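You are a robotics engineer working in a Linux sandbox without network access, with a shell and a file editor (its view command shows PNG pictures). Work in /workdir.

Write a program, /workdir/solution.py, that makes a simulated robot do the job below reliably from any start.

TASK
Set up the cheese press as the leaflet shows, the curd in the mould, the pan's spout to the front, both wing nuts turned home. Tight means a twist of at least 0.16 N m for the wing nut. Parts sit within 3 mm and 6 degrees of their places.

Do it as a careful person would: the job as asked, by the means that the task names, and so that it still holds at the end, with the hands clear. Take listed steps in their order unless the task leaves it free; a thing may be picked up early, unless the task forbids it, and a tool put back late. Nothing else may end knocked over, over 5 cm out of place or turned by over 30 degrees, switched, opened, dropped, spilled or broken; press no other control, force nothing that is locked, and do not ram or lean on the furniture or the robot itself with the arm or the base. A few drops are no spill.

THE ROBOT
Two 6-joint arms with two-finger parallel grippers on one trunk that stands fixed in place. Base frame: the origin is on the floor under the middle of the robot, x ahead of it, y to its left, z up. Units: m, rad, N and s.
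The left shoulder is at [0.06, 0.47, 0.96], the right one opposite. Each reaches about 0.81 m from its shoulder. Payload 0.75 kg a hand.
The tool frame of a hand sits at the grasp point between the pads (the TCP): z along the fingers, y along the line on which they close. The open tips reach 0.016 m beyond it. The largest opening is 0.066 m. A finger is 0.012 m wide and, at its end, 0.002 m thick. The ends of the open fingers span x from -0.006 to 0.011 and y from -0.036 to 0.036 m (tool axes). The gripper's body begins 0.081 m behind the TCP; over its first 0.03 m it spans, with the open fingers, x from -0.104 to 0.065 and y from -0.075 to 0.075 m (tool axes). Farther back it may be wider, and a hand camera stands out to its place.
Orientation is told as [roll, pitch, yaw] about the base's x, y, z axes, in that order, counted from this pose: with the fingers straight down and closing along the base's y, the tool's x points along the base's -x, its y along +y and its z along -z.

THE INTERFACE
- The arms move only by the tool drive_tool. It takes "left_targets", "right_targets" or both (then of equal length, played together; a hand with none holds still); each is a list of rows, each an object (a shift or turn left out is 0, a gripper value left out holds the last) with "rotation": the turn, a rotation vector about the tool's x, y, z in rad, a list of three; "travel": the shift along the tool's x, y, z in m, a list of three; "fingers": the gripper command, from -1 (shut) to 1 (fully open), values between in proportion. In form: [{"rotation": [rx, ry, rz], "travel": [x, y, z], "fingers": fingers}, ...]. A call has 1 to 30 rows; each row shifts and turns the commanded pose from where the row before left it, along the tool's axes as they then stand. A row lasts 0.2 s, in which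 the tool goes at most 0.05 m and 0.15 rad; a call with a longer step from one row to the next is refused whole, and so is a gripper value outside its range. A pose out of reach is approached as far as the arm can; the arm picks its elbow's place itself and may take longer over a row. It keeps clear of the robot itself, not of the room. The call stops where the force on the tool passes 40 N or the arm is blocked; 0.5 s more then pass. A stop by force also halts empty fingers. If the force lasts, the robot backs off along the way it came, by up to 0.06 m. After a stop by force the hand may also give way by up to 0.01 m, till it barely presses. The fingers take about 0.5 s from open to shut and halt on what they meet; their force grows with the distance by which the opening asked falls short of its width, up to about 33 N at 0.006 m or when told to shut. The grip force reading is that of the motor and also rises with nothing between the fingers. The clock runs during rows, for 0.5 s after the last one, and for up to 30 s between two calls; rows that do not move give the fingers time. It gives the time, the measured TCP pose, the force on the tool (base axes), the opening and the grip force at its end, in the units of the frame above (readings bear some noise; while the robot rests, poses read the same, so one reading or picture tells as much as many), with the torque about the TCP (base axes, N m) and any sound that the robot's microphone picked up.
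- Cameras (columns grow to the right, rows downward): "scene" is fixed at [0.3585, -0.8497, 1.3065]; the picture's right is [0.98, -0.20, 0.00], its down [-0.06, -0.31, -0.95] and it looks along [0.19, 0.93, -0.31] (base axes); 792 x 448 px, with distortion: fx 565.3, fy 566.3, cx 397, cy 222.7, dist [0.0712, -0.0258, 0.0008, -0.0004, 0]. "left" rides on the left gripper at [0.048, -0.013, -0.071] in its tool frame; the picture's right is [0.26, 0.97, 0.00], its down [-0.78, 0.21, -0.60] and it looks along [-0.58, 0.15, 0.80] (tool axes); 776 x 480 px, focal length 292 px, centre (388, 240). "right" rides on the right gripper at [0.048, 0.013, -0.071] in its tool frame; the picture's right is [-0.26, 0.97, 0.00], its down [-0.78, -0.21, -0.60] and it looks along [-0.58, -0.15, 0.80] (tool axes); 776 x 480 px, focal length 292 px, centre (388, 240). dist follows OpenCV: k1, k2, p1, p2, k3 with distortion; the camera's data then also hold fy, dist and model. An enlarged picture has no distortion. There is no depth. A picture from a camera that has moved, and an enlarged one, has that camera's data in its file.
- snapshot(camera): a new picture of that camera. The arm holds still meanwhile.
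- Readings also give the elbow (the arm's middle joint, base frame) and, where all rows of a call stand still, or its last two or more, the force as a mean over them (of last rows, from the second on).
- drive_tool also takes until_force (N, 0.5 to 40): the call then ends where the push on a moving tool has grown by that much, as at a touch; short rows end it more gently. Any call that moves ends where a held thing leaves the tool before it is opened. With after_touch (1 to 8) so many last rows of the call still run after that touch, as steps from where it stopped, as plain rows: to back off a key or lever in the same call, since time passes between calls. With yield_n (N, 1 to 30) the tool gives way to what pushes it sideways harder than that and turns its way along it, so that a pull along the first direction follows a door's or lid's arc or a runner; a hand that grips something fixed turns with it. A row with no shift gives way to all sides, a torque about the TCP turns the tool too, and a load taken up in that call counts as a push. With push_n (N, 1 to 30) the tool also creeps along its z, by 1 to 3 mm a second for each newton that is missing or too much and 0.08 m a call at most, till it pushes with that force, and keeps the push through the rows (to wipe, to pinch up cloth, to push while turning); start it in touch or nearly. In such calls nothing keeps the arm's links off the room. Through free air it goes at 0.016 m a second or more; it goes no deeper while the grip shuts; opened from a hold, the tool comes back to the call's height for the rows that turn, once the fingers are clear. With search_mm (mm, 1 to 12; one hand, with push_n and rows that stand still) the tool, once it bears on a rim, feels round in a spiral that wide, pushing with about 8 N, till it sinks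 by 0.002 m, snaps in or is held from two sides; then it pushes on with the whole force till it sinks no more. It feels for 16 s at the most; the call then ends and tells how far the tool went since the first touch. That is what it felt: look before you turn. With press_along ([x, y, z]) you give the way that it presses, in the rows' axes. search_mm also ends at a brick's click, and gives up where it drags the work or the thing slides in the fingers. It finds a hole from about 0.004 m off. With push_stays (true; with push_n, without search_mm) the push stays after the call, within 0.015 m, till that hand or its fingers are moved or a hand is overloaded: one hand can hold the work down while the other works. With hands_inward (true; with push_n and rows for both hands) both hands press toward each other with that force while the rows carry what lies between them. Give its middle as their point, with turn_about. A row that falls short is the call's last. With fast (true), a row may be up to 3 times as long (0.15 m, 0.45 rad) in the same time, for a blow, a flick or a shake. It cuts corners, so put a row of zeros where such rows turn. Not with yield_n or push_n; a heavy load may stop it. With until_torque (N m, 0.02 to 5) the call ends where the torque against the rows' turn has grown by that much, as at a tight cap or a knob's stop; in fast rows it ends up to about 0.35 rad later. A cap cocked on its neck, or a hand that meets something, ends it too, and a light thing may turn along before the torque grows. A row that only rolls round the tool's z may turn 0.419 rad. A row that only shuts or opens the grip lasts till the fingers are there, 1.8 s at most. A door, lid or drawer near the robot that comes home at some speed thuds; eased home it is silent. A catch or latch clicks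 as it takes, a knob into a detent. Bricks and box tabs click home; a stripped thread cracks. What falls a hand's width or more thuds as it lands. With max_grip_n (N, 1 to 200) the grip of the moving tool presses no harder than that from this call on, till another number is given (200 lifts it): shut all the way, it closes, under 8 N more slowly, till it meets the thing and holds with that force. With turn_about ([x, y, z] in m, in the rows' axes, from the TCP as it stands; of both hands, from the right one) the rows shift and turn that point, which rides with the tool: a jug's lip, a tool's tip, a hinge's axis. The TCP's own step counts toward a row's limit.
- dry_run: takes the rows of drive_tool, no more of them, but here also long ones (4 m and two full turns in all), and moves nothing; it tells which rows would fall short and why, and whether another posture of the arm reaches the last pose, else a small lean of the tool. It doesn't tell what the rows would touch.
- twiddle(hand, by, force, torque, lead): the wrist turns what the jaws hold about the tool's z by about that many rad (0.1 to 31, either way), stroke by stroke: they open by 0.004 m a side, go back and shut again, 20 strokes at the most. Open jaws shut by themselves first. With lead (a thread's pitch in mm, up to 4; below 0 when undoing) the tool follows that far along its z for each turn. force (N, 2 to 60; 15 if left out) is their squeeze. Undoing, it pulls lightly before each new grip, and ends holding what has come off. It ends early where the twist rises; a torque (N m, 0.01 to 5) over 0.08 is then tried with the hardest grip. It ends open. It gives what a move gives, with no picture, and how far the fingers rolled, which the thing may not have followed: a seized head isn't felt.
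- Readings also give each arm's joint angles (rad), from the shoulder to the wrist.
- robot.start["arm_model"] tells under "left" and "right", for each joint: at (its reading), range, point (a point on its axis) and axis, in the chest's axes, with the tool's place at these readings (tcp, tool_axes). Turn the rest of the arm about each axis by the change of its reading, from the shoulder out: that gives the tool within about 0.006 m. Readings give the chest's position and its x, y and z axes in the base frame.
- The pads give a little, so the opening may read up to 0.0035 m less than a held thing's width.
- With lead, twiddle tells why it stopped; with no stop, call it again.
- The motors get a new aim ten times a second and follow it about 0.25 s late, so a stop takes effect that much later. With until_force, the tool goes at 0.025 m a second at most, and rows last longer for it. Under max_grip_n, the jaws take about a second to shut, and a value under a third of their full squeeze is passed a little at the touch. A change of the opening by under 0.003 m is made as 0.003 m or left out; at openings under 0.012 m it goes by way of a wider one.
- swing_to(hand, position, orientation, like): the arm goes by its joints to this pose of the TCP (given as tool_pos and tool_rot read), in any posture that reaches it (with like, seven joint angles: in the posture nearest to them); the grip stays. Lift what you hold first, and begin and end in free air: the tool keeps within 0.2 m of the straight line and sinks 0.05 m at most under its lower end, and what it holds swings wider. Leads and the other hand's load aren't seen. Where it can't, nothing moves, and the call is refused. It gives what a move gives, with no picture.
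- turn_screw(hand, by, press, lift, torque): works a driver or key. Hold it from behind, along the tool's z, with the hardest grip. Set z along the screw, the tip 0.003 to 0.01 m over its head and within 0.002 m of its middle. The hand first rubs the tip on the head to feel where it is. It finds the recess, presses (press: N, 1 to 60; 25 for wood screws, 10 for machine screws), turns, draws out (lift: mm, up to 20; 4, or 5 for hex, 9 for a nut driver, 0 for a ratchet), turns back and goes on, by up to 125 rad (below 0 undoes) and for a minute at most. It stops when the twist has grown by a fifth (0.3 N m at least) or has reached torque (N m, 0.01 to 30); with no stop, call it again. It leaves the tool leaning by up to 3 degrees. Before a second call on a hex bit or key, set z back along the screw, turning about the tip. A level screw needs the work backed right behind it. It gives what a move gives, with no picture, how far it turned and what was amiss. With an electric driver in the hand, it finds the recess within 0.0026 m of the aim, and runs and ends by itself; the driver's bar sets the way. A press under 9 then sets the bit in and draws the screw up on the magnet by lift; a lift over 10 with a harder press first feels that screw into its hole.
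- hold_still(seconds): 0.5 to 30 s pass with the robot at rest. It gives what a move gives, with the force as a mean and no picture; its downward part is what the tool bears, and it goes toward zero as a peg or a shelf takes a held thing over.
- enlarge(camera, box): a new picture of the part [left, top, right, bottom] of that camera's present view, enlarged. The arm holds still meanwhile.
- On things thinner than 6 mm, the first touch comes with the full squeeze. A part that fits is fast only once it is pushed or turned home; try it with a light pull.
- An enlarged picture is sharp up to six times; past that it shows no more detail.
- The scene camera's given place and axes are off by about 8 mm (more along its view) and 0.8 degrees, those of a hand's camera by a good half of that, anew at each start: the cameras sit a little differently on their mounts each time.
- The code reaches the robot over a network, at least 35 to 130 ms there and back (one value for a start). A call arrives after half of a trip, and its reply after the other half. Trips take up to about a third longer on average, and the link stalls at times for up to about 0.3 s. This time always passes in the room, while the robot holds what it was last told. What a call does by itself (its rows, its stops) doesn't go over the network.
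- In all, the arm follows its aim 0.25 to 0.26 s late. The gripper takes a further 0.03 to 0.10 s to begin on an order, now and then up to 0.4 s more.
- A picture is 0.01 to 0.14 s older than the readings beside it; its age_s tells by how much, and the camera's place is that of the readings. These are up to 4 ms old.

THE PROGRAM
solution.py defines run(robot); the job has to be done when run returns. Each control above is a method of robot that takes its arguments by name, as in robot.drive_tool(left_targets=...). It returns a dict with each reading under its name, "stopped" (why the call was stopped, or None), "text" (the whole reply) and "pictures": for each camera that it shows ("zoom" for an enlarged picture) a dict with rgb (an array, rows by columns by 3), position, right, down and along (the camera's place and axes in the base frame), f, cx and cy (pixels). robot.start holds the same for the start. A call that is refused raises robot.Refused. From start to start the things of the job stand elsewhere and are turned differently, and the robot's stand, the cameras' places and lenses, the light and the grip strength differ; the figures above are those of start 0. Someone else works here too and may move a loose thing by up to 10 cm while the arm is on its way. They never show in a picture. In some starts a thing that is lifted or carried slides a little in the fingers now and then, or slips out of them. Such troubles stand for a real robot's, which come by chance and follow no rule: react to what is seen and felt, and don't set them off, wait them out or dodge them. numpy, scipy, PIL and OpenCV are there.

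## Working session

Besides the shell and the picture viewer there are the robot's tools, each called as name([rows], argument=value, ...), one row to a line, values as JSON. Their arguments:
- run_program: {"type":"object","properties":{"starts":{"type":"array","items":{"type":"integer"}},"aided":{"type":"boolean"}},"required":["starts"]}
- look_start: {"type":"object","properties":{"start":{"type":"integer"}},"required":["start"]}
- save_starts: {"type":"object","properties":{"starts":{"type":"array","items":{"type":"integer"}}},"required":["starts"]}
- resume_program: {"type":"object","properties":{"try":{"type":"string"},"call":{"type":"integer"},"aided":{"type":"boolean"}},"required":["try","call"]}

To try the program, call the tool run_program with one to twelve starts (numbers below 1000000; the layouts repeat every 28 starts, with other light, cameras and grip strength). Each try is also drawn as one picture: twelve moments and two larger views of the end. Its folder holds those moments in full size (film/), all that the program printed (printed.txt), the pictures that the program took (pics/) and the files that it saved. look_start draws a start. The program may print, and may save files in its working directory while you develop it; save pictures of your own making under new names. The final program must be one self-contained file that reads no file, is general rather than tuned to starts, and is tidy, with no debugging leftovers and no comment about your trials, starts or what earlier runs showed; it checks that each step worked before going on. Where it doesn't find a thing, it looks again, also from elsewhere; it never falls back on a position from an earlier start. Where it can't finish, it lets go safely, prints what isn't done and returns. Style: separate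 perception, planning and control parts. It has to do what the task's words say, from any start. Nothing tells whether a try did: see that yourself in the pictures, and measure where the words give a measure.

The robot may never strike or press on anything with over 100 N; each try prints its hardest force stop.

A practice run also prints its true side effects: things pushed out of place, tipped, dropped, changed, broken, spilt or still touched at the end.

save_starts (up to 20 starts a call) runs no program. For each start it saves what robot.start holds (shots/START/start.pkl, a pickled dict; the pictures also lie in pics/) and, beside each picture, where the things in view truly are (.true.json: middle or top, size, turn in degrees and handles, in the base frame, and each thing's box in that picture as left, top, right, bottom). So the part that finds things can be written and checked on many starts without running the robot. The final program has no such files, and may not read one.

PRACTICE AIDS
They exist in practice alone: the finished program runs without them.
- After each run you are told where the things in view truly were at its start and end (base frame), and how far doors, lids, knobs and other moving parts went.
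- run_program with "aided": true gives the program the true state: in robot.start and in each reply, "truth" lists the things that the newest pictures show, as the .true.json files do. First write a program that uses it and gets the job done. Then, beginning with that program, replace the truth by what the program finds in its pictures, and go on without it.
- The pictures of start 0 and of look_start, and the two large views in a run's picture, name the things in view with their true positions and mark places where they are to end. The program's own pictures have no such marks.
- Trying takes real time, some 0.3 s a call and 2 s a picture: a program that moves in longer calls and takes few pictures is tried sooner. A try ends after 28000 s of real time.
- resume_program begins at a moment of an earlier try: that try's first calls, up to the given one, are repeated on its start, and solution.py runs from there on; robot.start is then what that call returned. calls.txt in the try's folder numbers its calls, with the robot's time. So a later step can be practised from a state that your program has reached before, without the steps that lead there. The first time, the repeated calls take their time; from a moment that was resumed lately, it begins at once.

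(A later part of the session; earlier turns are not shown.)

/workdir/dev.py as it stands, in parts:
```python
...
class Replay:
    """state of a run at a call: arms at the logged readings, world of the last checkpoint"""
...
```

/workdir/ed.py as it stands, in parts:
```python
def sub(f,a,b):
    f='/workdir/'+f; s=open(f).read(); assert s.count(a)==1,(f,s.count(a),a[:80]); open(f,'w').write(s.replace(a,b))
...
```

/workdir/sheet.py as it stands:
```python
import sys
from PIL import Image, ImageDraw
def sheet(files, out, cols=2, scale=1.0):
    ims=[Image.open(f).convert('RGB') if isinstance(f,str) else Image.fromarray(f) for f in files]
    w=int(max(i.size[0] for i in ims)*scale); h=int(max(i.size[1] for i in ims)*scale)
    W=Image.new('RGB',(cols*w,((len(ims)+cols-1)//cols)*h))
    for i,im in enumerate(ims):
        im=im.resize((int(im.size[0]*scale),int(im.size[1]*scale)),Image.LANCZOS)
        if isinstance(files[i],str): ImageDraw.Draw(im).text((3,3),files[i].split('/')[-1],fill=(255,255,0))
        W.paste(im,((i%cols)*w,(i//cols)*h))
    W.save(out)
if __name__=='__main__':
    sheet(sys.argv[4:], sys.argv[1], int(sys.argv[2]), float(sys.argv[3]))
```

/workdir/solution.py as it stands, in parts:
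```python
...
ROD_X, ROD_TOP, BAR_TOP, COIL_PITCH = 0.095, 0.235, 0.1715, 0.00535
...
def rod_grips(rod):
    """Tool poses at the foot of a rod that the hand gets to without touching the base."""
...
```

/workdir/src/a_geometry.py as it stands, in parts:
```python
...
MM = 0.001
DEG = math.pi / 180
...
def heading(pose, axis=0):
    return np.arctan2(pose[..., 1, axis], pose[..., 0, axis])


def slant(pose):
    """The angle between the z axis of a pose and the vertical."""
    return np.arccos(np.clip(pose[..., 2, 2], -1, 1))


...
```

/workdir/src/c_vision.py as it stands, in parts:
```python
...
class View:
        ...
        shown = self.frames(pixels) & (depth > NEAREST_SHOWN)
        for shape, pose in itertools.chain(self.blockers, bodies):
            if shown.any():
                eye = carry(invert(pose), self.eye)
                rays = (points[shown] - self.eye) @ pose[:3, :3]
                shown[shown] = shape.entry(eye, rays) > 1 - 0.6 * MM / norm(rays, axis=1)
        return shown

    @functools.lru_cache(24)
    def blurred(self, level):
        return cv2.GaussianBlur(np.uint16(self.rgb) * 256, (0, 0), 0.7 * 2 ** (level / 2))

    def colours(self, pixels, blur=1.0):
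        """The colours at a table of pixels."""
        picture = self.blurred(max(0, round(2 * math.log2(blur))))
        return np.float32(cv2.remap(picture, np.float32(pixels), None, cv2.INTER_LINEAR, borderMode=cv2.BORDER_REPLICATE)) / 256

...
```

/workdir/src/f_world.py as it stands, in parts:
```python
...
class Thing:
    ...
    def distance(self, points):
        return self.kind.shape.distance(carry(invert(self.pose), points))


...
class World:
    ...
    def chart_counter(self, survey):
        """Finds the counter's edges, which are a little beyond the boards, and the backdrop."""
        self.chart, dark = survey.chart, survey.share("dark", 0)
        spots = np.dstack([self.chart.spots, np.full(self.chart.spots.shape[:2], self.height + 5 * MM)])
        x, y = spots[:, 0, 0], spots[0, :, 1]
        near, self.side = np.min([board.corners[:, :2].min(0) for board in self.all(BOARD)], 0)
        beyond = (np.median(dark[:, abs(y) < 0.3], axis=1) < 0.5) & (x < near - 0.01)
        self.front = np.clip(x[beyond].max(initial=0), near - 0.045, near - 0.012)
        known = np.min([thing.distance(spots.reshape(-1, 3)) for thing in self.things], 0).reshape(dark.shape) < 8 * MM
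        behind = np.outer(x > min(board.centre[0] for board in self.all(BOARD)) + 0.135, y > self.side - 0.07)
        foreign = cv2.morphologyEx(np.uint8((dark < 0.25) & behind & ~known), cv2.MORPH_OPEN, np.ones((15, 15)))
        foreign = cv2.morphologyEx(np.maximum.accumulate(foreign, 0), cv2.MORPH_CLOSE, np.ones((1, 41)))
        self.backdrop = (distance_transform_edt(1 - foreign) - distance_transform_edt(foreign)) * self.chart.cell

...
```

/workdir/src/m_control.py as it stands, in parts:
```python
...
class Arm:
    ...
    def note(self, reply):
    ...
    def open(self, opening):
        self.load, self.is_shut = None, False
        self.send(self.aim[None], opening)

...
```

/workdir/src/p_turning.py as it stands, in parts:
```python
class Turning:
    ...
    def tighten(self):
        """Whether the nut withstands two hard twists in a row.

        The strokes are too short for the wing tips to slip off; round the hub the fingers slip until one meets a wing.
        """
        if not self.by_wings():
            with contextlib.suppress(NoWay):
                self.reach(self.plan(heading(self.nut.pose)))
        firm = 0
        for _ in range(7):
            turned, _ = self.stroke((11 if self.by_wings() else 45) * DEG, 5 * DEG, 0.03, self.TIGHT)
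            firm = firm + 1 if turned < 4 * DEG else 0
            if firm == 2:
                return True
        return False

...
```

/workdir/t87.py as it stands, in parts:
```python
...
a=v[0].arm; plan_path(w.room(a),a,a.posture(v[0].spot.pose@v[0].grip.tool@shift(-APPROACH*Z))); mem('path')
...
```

```bash
cd /workdir; cat src/h_press.py
```

```text
# ---- The press: its steps, the strokes that turn a nut, and a place for it within reach ----

@dataclass(eq=False)
class Step:
    """A part's seat on the base, in millimetres: how high it sits, at what height it meets its guide,
    between what heights over its seat it is let go, and how far it may be set off the guide's middle."""
    kind: Kind
    guide: Kind
    x: float
    height: float
    entry: float
    drops: tuple
    play: float = 0.0

    @property
    def seat(self):
        return shift(np.array([self.x, 0, self.height]) * MM)

    @property
    def on_rod(self):
        return self.entry * MM > BAR_TOP

    def place(self, world):
        """The seat as it now stands."""
        seat = world.base.pose @ self.seat
        for step, guide in world.seated.items():
            if step.kind is self.guide:
                offset = (place_of(guide.pose) - place_of(seat)) * [1, 1, 0]
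                seat = shift(offset * max(0, 1 - self.play * MM / max(norm(offset), 1e-9))) @ seat
        return seat

    def landmarks(self, world):
        """Points of the press that show where the part has to go."""
        if self.on_rod:
            rods = [self.x * MM] if self.x else [-ROD_X, ROD_X]
            return carry(world.base.pose, [(x, 0, ROD_TOP - down) for x in rods for down in (0, 0.01, 0.022)])
        if self.guide is BASE:
            return carry(world.base.pose, [solid.at for solid in (*RODS, *PEGS)])
        ring = along_ring(self.kind.shape.high[0] * 1.15, (self.entry - self.height) * MM * Z, 1)[0]
        return carry(self.place(world), ring)

    def goals(self, seat):
        """Where the part may be let go. The grid may also wait there, turned wrongly, for another grip."""
        yaws = circle(24)[:12] if self.kind is NUT else circle(24) if self.kind is GRID else [0]
        spots = [(drop, yaw, self.kind is NUT or yaw == 0) for drop in range(self.drops[0], self.drops[1] + 1, 5) for yaw in yaws]
        return [Spot(shift(drop * MM * Z) @ seat @ turn(Z, yaw), (self.entry + 16 - self.height - drop) * MM,
                     drop / 15 + 3 * (not final), final) for drop, yaw, final in spots if final or not drop]


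STEPS = [Step(PAN, BASE, 0, 28, 37.5, (0, 0)), Step(GRID, PAN, 0, 31.5, 46, (0, 5), 0.5),
         Step(MOULD, GRID, 0, 36.5, 46, (0, 0), 1), Step(CURD, MOULD, 0, 36.5, 111.5, (38, 48), 1),
         Step(FOLLOWER, MOULD, 0, 91.5, 111.5, (0, 5)), Step(PUSHER, FOLLOWER, 0, 101.5, 119.5, (0, 5)),
         Step(BAR, BASE, 0, 151.5, 235, (0, 30)),
         *[Step(kind, BASE, x, height, 235, (0, drop)) for kind, height, drop in
           ((SPRING, 171.5, 25), (WASHER, 211.5, 10), (NUT, 226, 0)) for x in (-95, 95)]]

BEARINGS = circle(36)
STROKE_LEANS = np.array([-75, -60, -45, -30, 15, 30, 45, 55, 65, 75, 85]) * DEG
STROKE_OPENING, NUT_HUB, NUT_SPAN = 62 * MM, 18 * MM, 46 * MM
HUB_HEIGHT, WING_HEIGHT, NUT_TRAVEL, PITCH = 10.5 * MM, 18.5 * MM, 9.5 * MM, 1.25 * MM


def stroke_tools(point, bearing, lean):
    """Tool poses with the finger tips at a point of a nut's axis."""
    return shift(point) @ leaning(bearing, lean + 0 * bearing) @ shift(4 * MM * Z - FINGER_TIP)


@dataclass
class Strokes:
    """The arm that turns a nut and its lean; the bearing round which its strokes begin and that at which they end."""
    arm: "Arm"
    lean: float
    middle: float
    last: float

    def grip(self, pose):
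        """The point, the bearing and the width at which the nut is gripped next."""
        first = self.middle + wrap(heading(pose) - self.middle, math.pi / 2)
        if abs(wrap(first - heading(pose), math.pi)) < 45 * DEG:
            return place_of(pose) + HUB_HEIGHT * Z, first, NUT_HUB
        return place_of(pose) + WING_HEIGHT * Z, first, NUT_SPAN


def stroke_strains(arm, seats, room=None, span=11):
    """The strain of strokes over a span of bearings, for each lean and each bearing at which they may end."""
    def postures_at(height):
        points = place_of(seats)[..., None, None, :] + height * Z
        return arm.posture(stroke_tools(points, BEARINGS, STROKE_LEANS[:, None]))

    postures = postures_at(WING_HEIGHT)
    costs = strain(postures)
    if room and np.isfinite(costs).any():
        lowest = postures_at(HUB_HEIGHT - NUT_TRAVEL)[np.isfinite(costs)]
        costs[np.isfinite(costs)] += ramp(room.crowding(arm, lowest, hand_probe(STROKE_OPENING)), 0.4, 0.9)
    window = (np.arange(len(BEARINGS))[:, None] + np.arange(span + 1)) % len(BEARINGS)
    jumps = abs(np.roll(postures, -1, -2) - postures).max(-1)[..., window[:, :-1]].max(-1)
    return np.where(jumps < 0.8, (costs[..., window].max(-1) + costs[..., window].mean(-1)) / 2, np.inf)


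def plan_strokes(room, arms, seat, wings=None):
    """Long strokes that run a nut down, or, given the heading of its wings, short ones that begin at their tips."""
    span, middle = (11, 60 * DEG) if wings is None else (3, 25 * DEG)
    costs = np.array([stroke_strains(arm, seat, room, span) for arm in arms])
    if wings is not None:
        costs[..., abs(wrap(wings + math.pi / 2 - BEARINGS - middle, math.pi)) > 5.1 * DEG] = np.inf
    if np.isinf(costs).all():
        raise NoWay("no arm can turn the nut")
    arm, lean, bearing = np.unravel_index(costs.argmin(), costs.shape)
    return Strokes(arms[arm], STROKE_LEANS[lean], BEARINGS[bearing] + middle, BEARINGS[bearing])


def step_costs(world, arms, step, thing, poses):
    """How hard a step is with the base at each of some poses."""
    model = World(0.0)
    model.things = [Thing(BASE, HOME)] + [Thing(done.kind, done.seat) for done in STEPS[:STEPS.index(step)]]
    room, kind = Room(model, []), step.kind
    goal = max(step.goals(step.seat), key=lambda goal: place_of(goal.pose)[2])
    grips = [grip for grip in grips_for(kind) if grip.tool[2, 2] < -0.45]
    variants = (circle_of(kind) @ np.array([grip.tool for grip in grips])[:, None]).reshape(-1, 4, 4)
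    family = np.arange(len(variants)) // len(circle_of(kind))
    chosen = np.random.default_rng(0).permutation(len(variants))[:150 if kind is not GRID else None]
    probe = hand_probe(grips[0].opening)
    chosen = chosen[[(room.distance(carry(goal.pose @ variant, probe.points)) > probe.margins(probe.points)).all()
                     for variant in variants[chosen]]]
    costs = []
    for arm in arms:
        taking = np.array([visit_strain(arm, Spot(thing.pose), thing.pose @ symmetries(kind) @ grip.tool, world.height).min()
                           for grip in grips])
        taking = np.minimum(taking, LEG_COST * (2 if kind is BAR else 1)) + [grip.cost for grip in grips]
        tools = poses[:, None] @ goal.pose @ variants[chosen]
        costs.append((visit_strain(arm, goal, tools, world.height) + taking[family[chosen]]).min(1))
    return np.min(costs, 0)


def circle_of(kind):
    return turn(Z, circle(12)) if kind is NUT or not kind.period else symmetries(kind)[:round(2 * math.pi / kind.period)]


def base_gap(world, poses, things):
    """How far the plinth stays from the counter's edge, the backdrop and some things."""
    rim = carry(poses, PLINTH_RIM)
    flat = rim.reshape(-1, 3)
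    things = [thing for thing in things if norm(thing.centre - place_of(world.base.pose)) < thing.kind.shape.radius + 0.3]
    gaps = [flat[:, 0] - world.front + 0.022, world.room_behind(flat)] + [thing.distance(flat) for thing in things]
    return np.min(gaps, 0).reshape(rim.shape[:-1]).min(-1)


def misplacement(poses, goal):
    """How far poses of the base are from a goal; turns count much, as they are best made while there is room."""
    ends = np.outer([-0.16, 0.16], X)
    return np.sqrt(np.square(carry(poses, ends) - carry(goal, ends)).sum(-1).mean(-1))


def plan_workplace(world, arms):
    """The pose of the base between the boards at which the steps are easiest, counting the way there."""
    base = world.base
    dx, dy, yaw = combinations(np.arange(-12, 2) * 0.02, np.arange(-5, 6) * 0.02, np.arange(-6, 7) * 15 * DEG)
    poses = shift(place_of(base.pose) + np.stack([dx, dy, 0 * dx], 1)) @ turn(Z, heading(base.pose) + yaw)
    stay = (dx == 0) & (dy == 0) & (yaw == 0)
    poses = poses[stay | (base_gap(world, poses, world.all(BOARD)) > 0.022)]
    way = misplacement(poses, base.pose)
    costs = 2 * (way > 0.005) + 25 * way
    for step in STEPS[-2:]:
        costs += 3 * np.min([stroke_strains(arm, poses @ step.seat).min((1, 2)) for arm in arms], 0).clip(0, 20)
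    best = np.argsort(costs)[:300]
    poses, costs = poses[best], costs[best]
    for step in STEPS:
        costs += step_costs(world, arms, step, world.all(step.kind)[-(step.x > 0)], poses).clip(0, 60)
    return poses[costs.argmin()]


def swept_by_base(start, goal):
    """Room that the plinth may need on its way."""
    return [(PLINTH_ROOM, start @ nudge(share * difference(start, goal))) for share in np.linspace(0, 1, 6)]


DRAG_INERTIA = 0.12 ** 2 + ROD_X ** 2
DRAG_LAG, ROD_OPENING = 6 * MM, 36 * MM


@functools.cache
def rod_grips(rod):
    """Tool poses at the foot of a rod that the hand gets to without touching the base."""
    tools = np.array([grip.tool for z in (55, 70) for grip in pinches(0, 0, z, 7.6, 6, leans=LEANS[abs(LEANS) < 1.4])])
    tools = (shift(rod * X) @ turn(Z, circle(24))[:, None] @ tools).reshape(-1, 4, 4)
    probe, ways = hand_probe(ROD_OPENING), visit_tools(Spot(HOME, 0), tools, 2)[:, :3]
    model = World(0.0)
    model.things = [Thing(BASE, HOME)]
    gaps = Room(model, []).distance(carry(ways, probe.points))
    return tools[(0.7 * gaps > probe.margins(probe.points)).all((1, 2))]


def dragged(pose, rod, travels):
    """The poses through which the base slides when it is pulled by a rod."""
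    poses = [np.tile(pose, (len(travels), 1, 1))]
    for _ in range(8):
        point, step = carry(poses[-1], rod * X), travels / 8
        spin = np.cross(point - place_of(poses[-1]), step)[:, 2] / DRAG_INERTIA
        poses.append(shift(point + step) @ turn(Z, spin) @ shift(-point) @ poses[-1])
    return np.stack(poses, 1)


@dataclass
class Pull:
    """An arm's grip on a rod, given in the frame of the base, and the way that it pulls."""
    arm: "Arm"
    rod: float
    grip: np.ndarray
    travel: np.ndarray


def plan_pull(world, arms, goal):
    """The pull that brings the base nearest to a goal; None if none helps."""
    base, spot, probe = world.base, Spot(world.base.pose, 0), hand_probe(ROD_OPENING)
    others, before = [thing for thing in world.things if thing is not base], Room(world, arms)
    bearing, length = combinations(circle(36), [0.012, 0.02, 0.03, 0.045, 0.06, 0.08, 0.1])
    travels, options = turn(Z, bearing)[:, :3, 0] * length[:, None], []
    for rod in (-ROD_X, ROD_X):
        poses = dragged(base.pose, rod, travels)
        gaps = base_gap(world, poses, others)
        safe = (gaps >= np.minimum(gaps[:, :1], 0.006 + 0.1 * length[:, None]) - MM).all(1)
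        options += [(left, rod, travel, end) for left, travel, end in
                    zip(misplacement(poses[safe, -1], goal), travels[safe], poses[safe, -1])]
    for left, rod, travel, end in sorted(options, key=lambda option: option[0])[:60]:
        if left > misplacement(base.pose, goal) - 0.003:
            break
        tools = shift([0 * travel, travel])[:, None] @ base.pose @ rod_grips(rod)
        costs = np.array([visit_strain(arm, spot, tools, world.height).max(0) for arm in arms]) + 30 * rod_grips(rod)[:, 2, 3]
        after = Room(world.with_pose(base, end), arms)
        for rank in np.argsort(costs, None)[:min(15, np.isfinite(costs).sum())]:
            side, index = np.unravel_index(rank, costs.shape)
            first, last = postures = arms[side].posture(visit_tools(spot, tools[:, index], 2)[:, :3])
            if (np.isfinite(strain_along(postures[:, 2])) and before.crowding(arms[side], first, probe).max() < 0.8
                    and after.crowding(arms[side], last, probe).max() < 0.8):
                return Pull(arms[side], rod, rod_grips(rod)[index], travel)
    return None
```

```bash
cd /workdir; sed -n '228,329p' src/a_geometry.py
```

```text
class Hull:
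    """A convex solid round the given corners."""

    def __init__(self, corners):
        self.corners = np.array(corners, float) * MM
        hull = ConvexHull(self.corners)
        self.planes = np.unique(hull.equations.round(7), axis=0)
        ends, normals = [], []
        for face, neighbours in enumerate(hull.neighbors):
            for corner, other in enumerate(neighbours):
                pair = hull.equations[[face, other], :3]
                if other > face and pair[0] @ pair[1] < 0.9999:
                    ends.append(self.corners[np.delete(hull.simplices[face], corner)])
                    normals.append(pair)
        self.ends, self.normals = np.array(ends), np.array(normals)
        self.sharp = (self.normals[:, 0] * self.normals[:, 1]).sum(1) < math.cos(50 * DEG)

    def edges(self, eye, step):
        facing = np.einsum("efi,ei->ef", self.normals, eye - self.ends[:, 0]) > 0
        shown = (facing[:, 0] != facing[:, 1]) | (facing[:, 0] & self.sharp)
        return along_lines(self.ends[shown, 0], self.ends[shown, 1], step)

    def skin(self, step):
        spans = zip(self.corners.min(0), self.corners.max(0))
        grid = np.stack(combinations(*[np.arange(low + step / 2, high, step) for low, high in spans]), 1)
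        heights = grid @ self.planes[:, :3].T + self.planes[:, 3]
        near = (heights < 0).all(1)[:, None] & (heights > -step)
        faces = (grid[:, None] - heights[..., None] * self.planes[:, :3])[near]
        faces = faces[self.distance(faces) < 1e-6]
        return np.r_[self.corners, along_lines(self.ends[:, 0], self.ends[:, 1], step)[0], faces]

    def entry(self, eye, rays):
        speed = self.planes[:, :3] @ rays.T
        t = -(self.planes @ np.append(eye, 1))[:, None] / np.where(speed == 0, 1e-12, speed)
        first, last = np.where(speed < 0, t, 0).max(0), np.where(speed >= 0, t, np.inf).min(0)
        return np.where(first < last, first, np.inf)

    def distance(self, points):
        return (self.planes[:, :3] @ points.T + self.planes[:, 3:]).max(0)


def box(xs, ys, zs):
    return Hull(list(itertools.product(xs, ys, zs)))


def slab(length, width, z0, z1, rounding):
    arc = [(length / 2 - rounding * (1 - math.cos(a)), width / 2 - rounding * (1 - math.sin(a)))
           for a in np.linspace(0, math.pi / 2, 4)]
    return Hull([(x * i, y * j, z) for x, y in arc for i in (-1, 1) for j in (-1, 1) for z in (z0, z1)])


class Placed:
    """A solid or a shape at a pose."""

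    def __init__(self, shape, pose):
        self.shape, self.pose, self.inverse = shape, pose, invert(pose)
        self.corners = carry(pose, shape.corners)

    def edges(self, eye, step):
        points, directions = self.shape.edges(carry(self.inverse, eye), step)
        return carry(self.pose, points), directions @ self.pose[:3, :3].T

    def entry(self, eye, rays):
        return self.shape.entry(carry(self.inverse, eye), rays @ self.pose[:3, :3])

    def distance(self, points):
        return self.shape.distance(carry(self.inverse, points))


class Shape:
    """Solids that make one body, with the rims of drilled holes as (radius, x, y, z)."""

    def __init__(self, *solids, holes=()):
        self.solids, self.holes = solids, np.array(holes, float) * MM
        self.corners = np.concatenate([solid.corners for solid in solids])
        self.low, self.high = self.corners.min(0), self.corners.max(0)
        self.centre = (self.low + self.high) / 2
        self.radius = norm(self.corners - self.centre, axis=1).max()
        self.is_round = len(solids) == 1 and isinstance(solids[0], Lathe)

    def edges(self, eye, step):
        return joined([solid.edges(eye, step) for solid in self.solids]
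                      + [along_ring(hole[0], hole[1:], step) for hole in self.holes])

    def entry(self, eye, rays):
        first = np.full(len(rays), np.inf)
        near = norm(np.cross(unit(rays), self.centre - eye), axis=1) < self.radius
        if near.any():
            first[near] = np.min([solid.entry(eye, rays[near]) for solid in self.solids], 0)
        return first

    def distance(self, points):
        return np.min([solid.distance(points) for solid in self.solids], 0)

    def skin(self, step):
        return np.concatenate([solid.skin(step) for solid in self.solids])

    def hull(self):
        return Hull(self.corners / MM)
```

```bash
cd /workdir; python3 - <<'E'
from ed import *
sub('src/a_geometry.py','''        return (self.planes[:, :3] @ points.T + self.planes[:, 3:]).max(0)''','''        batches = np.array_split(points, 1 + len(points) // 20000)
        return np.concatenate([(self.planes[:, :3] @ batch.T + self.planes[:, 3:]).max(0) for batch in batches])''')
sub('src/f_world.py','''known = np.min([thing.distance(spots.reshape(-1, 3)) for thing in self.things], 0).reshape(dark.shape) < 8 * MM''','''known = np.any([thing.distance(spots.reshape(-1, 3)) < 8 * MM for thing in self.things], 0).reshape(dark.shape)''')
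sub('src/c_vision.py','lru_cache(24)','lru_cache(16)')
sub('src/p_turning.py','firm + 1 if turned < 4 * DEG else 0','firm + 1 if abs(turned) < 4 * DEG else 0')
E
cat > t88.py <<'E'
exec(open('dev.py').read())
R=Replay(sys.argv[1],int(sys.argv[2])); a=R.arms[sys.argv[4]=='left']
for e in R.log:
    n=e['n']+R.first
    if int(sys.argv[2])<=n<=int(sys.argv[3]):
        if 'left_tool_pos' in e and e['name'] in('drive_tool','swing_to'):
            a.note(e); kw={k:v for k,v in e['kw'].items() if k in('until_torque','max_grip_n')}
            print(n,e['name'][:5],'hd %.1f'%(heading(a.tool,1)/DEG),'lean %.0f'%(180-slant(a.tool)/DEG),'w %.1f'%(a.opening*1e3),'M',a.moment,'F',a.force,kw,(e.get('stopped') or '')[:40])
        elif e.get('truth'): print(n,'   nuts',[(t['yaw'],t['foot_top_z'][0]) for t in e['truth'] if t['name']=='wing nut'])
E
python3 t88.py 033_start23 618 660 right | cut -c1-150; python3 t88.py 033_start23 835 860 right | cut -c1-150;  python3 t87.py 19 | awk '!/^add (grid|foll|pan|bar|nut|wash|spring)/' | tr '\n' ';' | tr -s ' '
```

```text
618 drive hd -179.6 lean 45 w 61.9 M [0.   0.08 0.04] F [-4.8 -5.7 -4.3] {} 
619 drive hd -179.7 lean 45 w 17.6 M [0.14 0.09 0.05] F [-4.8 -6.4 -0.2] {'max_grip_n': 200} 
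620 drive hd 128.7 lean 45 w 17.6 M [-0.13 -0.04 -0.23] F [-1.2 -0.8  0.1] {'until_torque': 0.14} stopped in row 13 (right hand): the torq
621 drive hd 129.1 lean 45 w 62.2 M [-0.2   0.01 -0.08] F [1.4 3.  2.8] {} 
622 swing hd 129.0 lean 45 w 62.2 M [ 0.08 -0.15  0.05] F [ 0.6 -0.2 -1.3] {} 
623 drive hd 128.6 lean 45 w 62.2 M [-0.11  0.08 -0.02] F [2.5 8.4 3.1] {} 
624    nuts [(-141.0, 1.133), (134.0, 1.141)]
625 drive hd 128.6 lean 45 w 62.2 M [0.01 0.04 0.03] F [2.7 6.4 1.5] {} 
626 drive hd 128.6 lean 46 w 62.2 M [ 0.14 -0.14  0.09] F [ 0.2  2.  -4.5] {} 
627 drive hd 78.5 lean 17 w 62.2 M [-0.05 -0.2   0.01] F [ 4.  -0.5  4.1] {} 
628 drive hd 78.3 lean 16 w 62.2 M [-0.01 -0.15  0.04] F [ 3.  -2.   3.1] {} 
629 drive hd 78.3 lean 16 w 62.2 M [-0.01 -0.17  0.05] F [ 2.8 -1.5  3.2] {} 
630    nuts [(-141.0, 1.133), (134.0, 1.141)]
631 drive hd 78.3 lean 16 w 62.2 M [ 0.   -0.12  0.02] F [ 1.3 -1.   2.3] {} 
632    nuts [(-141.0, 1.133), (134.0, 1.141)]
633 drive hd 78.3 lean 16 w 62.2 M [-0.01 -0.12  0.02] F [ 1.7 -2.5  2.3] {} 
634    nuts [(-141.0, 1.133), (134.0, 1.141)]
635 drive hd 78.3 lean 16 w 62.2 M [ 0.   -0.11  0.04] F [ 2.5 -1.6  0.7] {} 
636 drive hd 78.3 lean 16 w 62.2 M [ 0.02 -0.07  0.03] F [ 1.9 -0.2  1.8] {} 
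637 drive hd 78.3 lean 16 w 62.2 M [ 0.   -0.11  0.05] F [ 1.3 -1.2  1.3] {} 
638 drive hd 78.3 lean 16 w 62.2 M [ 0.   -0.1   0.08] F [ 1.2 -0.7  1.3] {} 
639 drive hd 78.3 lean 16 w 62.2 M [ 0.03 -0.07  0.01] F [ 1.2 -0.4  1.2] {'max_grip_n': 200} 
640 drive hd 78.4 lean 16 w 62.2 M [-0.01 -0.07  0.03] F [1.2 0.1 0.8] {'until_torque': 0.3} 
641 drive hd 78.4 lean 16 w 62.2 M [-0.01 -0.02  0.01] F [ 1.6 -1.   0.9] {} 
642 drive hd 78.4 lean 16 w 62.2 M [ 0.   -0.03  0.04] F [ 0.9 -1.   1.3] {} 
643    nuts [(-151.0, 1.133), (134.0, 1.141)]
644 drive hd 78.4 lean 16 w 62.2 M [ 0.   -0.05  0.05] F [0.9 0.3 0.6] {} 
645 drive hd 78.4 lean 16 w 62.2 M [ 0.   -0.05  0.02] F [ 2.  -0.7  0.9] {} 
646 drive hd 78.4 lean 16 w 62.2 M [ 0.03 -0.02  0.05] F [-0.1 -0.8  0.9] {} 
647 drive hd 78.4 lean 16 w 62.2 M [ 0.01 -0.05  0.02] F [ 0.7 -1.1  1. ] {} 
648 drive hd 78.4 lean 16 w 62.2 M [ 0.02 -0.04  0.01] F [ 0.7 -0.5  0.3] {'max_grip_n': 200} 
649 drive hd 78.5 lean 16 w 62.2 M [ 0.   -0.03  0.01] F [ 0.6 -0.2  1.2] {'until_torque': 0.3} 
650 drive hd 78.5 lean 16 w 62.2 M [-0.03 -0.01  0.03] F [ 0.7 -0.4  0.5] {} 
651 drive hd 78.5 lean 16 w 62.2 M [ 0.   -0.03  0.04] F [ 1.1 -0.1  1.2] {} 
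652    nuts [(-151.0, 1.133), (134.0, 1.141)]
653 drive hd 78.5 lean 16 w 62.2 M [ 0.01 -0.02 -0.02] F [0.1 0.3 0.4] {} 
654 drive hd 78.5 lean 16 w 62.2 M [-0.01 -0.01  0.  ] F [-0.2  0.1  0.9] {'max_grip_n': 200} 
655 drive hd 78.5 lean 16 w 62.2 M [-0.04  0.    0.03] F [ 0.6 -0.4 -0.3] {'until_torque': 0.3} 
656 drive hd 78.5 lean 16 w 62.2 M [-0.01  0.01  0.01] F [ 0.5 -0.1 -0.3] {} 
657 drive hd 78.5 lean 16 w 62.2 M [-0.01 -0.05  0.03] F [ 0.1 -0.5  0.8] {} 
658    nuts [(-151.0, 1.133), (134.0, 1.141)]
659 drive hd 78.5 lean 16 w 62.2 M [ 0.   -0.04  0.02] F [0.9 0.  0.9] {} 
660 drive hd 78.5 lean 16 w 62.2 M [ 0.01 -0.03 -0.01] F [ 0.9 -0.6 -0.5] {} 
835 drive hd 169.9 lean 65 w 62.2 M [-0.06 -0.13 -0.12] F [-6.7 -3.2 -1.9] {} 
836 drive hd 170.6 lean 65 w 44.8 M [-0.1  -0.14 -0.17] F [-5.8 -1.6 -0.8] {'max_grip_n': 200} 
837 drive hd 110.6 lean 65 w 44.8 M [-0.2  -0.01 -0.26] F [1.4 3.4 4.3] {'until_torque': 0.14} stopped in row 14 (right hand): the torq
838 drive hd 110.6 lean 65 w 61.9 M [-0.05  0.08 -0.05] F [1.1 1.4 2. ] {} 
839 swing hd 110.6 lean 65 w 61.9 M [-0.04 -0.08  0.  ] F [-0.6  0.4 -0.9] {} 
840 drive hd 110.2 lean 65 w 61.9 M [ 0.06 -0.1   0.16] F [-2.5 -3.3 -1.7] {} 
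841    nuts [(-153.0, 1.133), (112.0, 1.133)]
842 drive hd 112.5 lean 65 w 61.9 M [-0.14  0.02 -0.16] F [5.9 9.7 1.6] {} 
843 drive hd 112.9 lean 65 w 61.9 M [-0.07  0.12 -0.1 ] F [-5.6 -6.6 -2.8] {} 
844 drive hd 113.0 lean 65 w 44.8 M [-0.13  0.13 -0.12] F [-4.  -4.2 -0.1] {'max_grip_n': 200} 
845 drive hd 101.8 lean 65 w 44.8 M [ 0.02 -0.15  0.07] F [ -8.4 -10.1  -2. ] {'until_torque': 0.3} 
846 drive hd 101.7 lean 65 w 61.6 M [-0.15  0.01 -0.18] F [-6.2 -7.  -3.1] {} 
847 drive hd 107.7 lean 65 w 61.6 M [-0.13  0.01 -0.14] F [ 6.  10.3  2.4] {} 
848    nuts [(-153.0, 1.133), (112.0, 1.133)]
849 drive hd 112.7 lean 65 w 61.6 M [-0.14  0.07 -0.19] F [ 6.3 10.1  1.6] {} 
850 drive hd 113.0 lean 65 w 61.6 M [-0.11 -0.02 -0.09] F [-5.  -6.4 -3.7] {} 
851 drive hd 112.9 lean 65 w 44.8 M [0.17 0.02 0.38] F [-5.8 -7.6  0.7] {'max_grip_n': 200} 
852 drive hd 104.0 lean 65 w 0.0 M [ 0.08 -0.12  0.14] F [-3.  -3.6 -1. ] {'until_torque': 0.3} stopped in row 9 (right hand): the held 
853 drive hd 103.7 lean 65 w 62.2 M [ 0.08 -0.18  0.16] F [-0.9 -1.4 -1.6] {} 
854 swing hd 104.0 lean 65 w 62.2 M [ 0.04 -0.12  0.13] F [-2.3 -3.5 -2.9] {} 
855 drive hd 107.6 lean 65 w 62.2 M [-0.09  0.01 -0.14] F [ 7.  11.   2.5] {} 
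856    nuts [(-154.0, 1.133), (114.0, 1.133)]
857 drive hd 107.5 lean 65 w 62.2 M [-0.13  0.02 -0.18] F [6.9 8.8 1.1] {} 
858 drive hd 107.7 lean 65 w 62.2 M [0.14 0.02 0.18] F [7.1 8.9 3. ] {} 
859 drive hd 78.5 lean 17 w 62.2 M [-0.1  -0.21 -0.03] F [3.7 0.8 3.6] {} 
import rss 93 peak 93 anon 44;cam rss 157 peak 163 anon 103;cam rss 157 peak 163 anon 103;joints rss 216 peak 236 anon 156;survey rss 252 peak 252 anon 192;add board rss 271 peak 271 anon 211;add board rss 271 peak 271 anon 211;add base rss 271 peak 271 anon 211;counter rss 326 peak 326 anon 265;add curd rss 336 peak 336 anon 275;add mould rss 336 peak 336 anon 275;add pusher rss 347 peak 347 anon 285;counter rss 359 peak 359 anon 298;known rss 302 peak 359 anon 241;(350, 850, 2);workplace rss 303 peak 303 anon 241;pull rss 303 peak 449 anon 241;transfer pan rss 303 peak 303 anon 241;transfer grid rss 303 peak 303 anon 241;transfer mould rss 303 peak 303 anon 241;transfer curd rss 303 peak 303 anon 241;transfer follower rss 303 peak 303 anon 241;transfer pusher rss 303 peak 303 anon 241;transfer bar rss 303 peak 303 anon 241;transfer spring rss 303 peak 303 anon 241;transfer spring rss 303 peak 303 anon 241;path rss 303 peak 303 anon 241;view rss 303 peak 303 anon 241;
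```

```bash
cd /workdir; python3 -c "
exec(open('dev.py').read())
t0=time.time(); print(len(rod_grips(ROD_X)),time.time()-t0)"; python3 mk.py full; wc solution.py
```

```text
144 0.7516791820526123
2944 lines
  2944  17703 146114 solution.py
```

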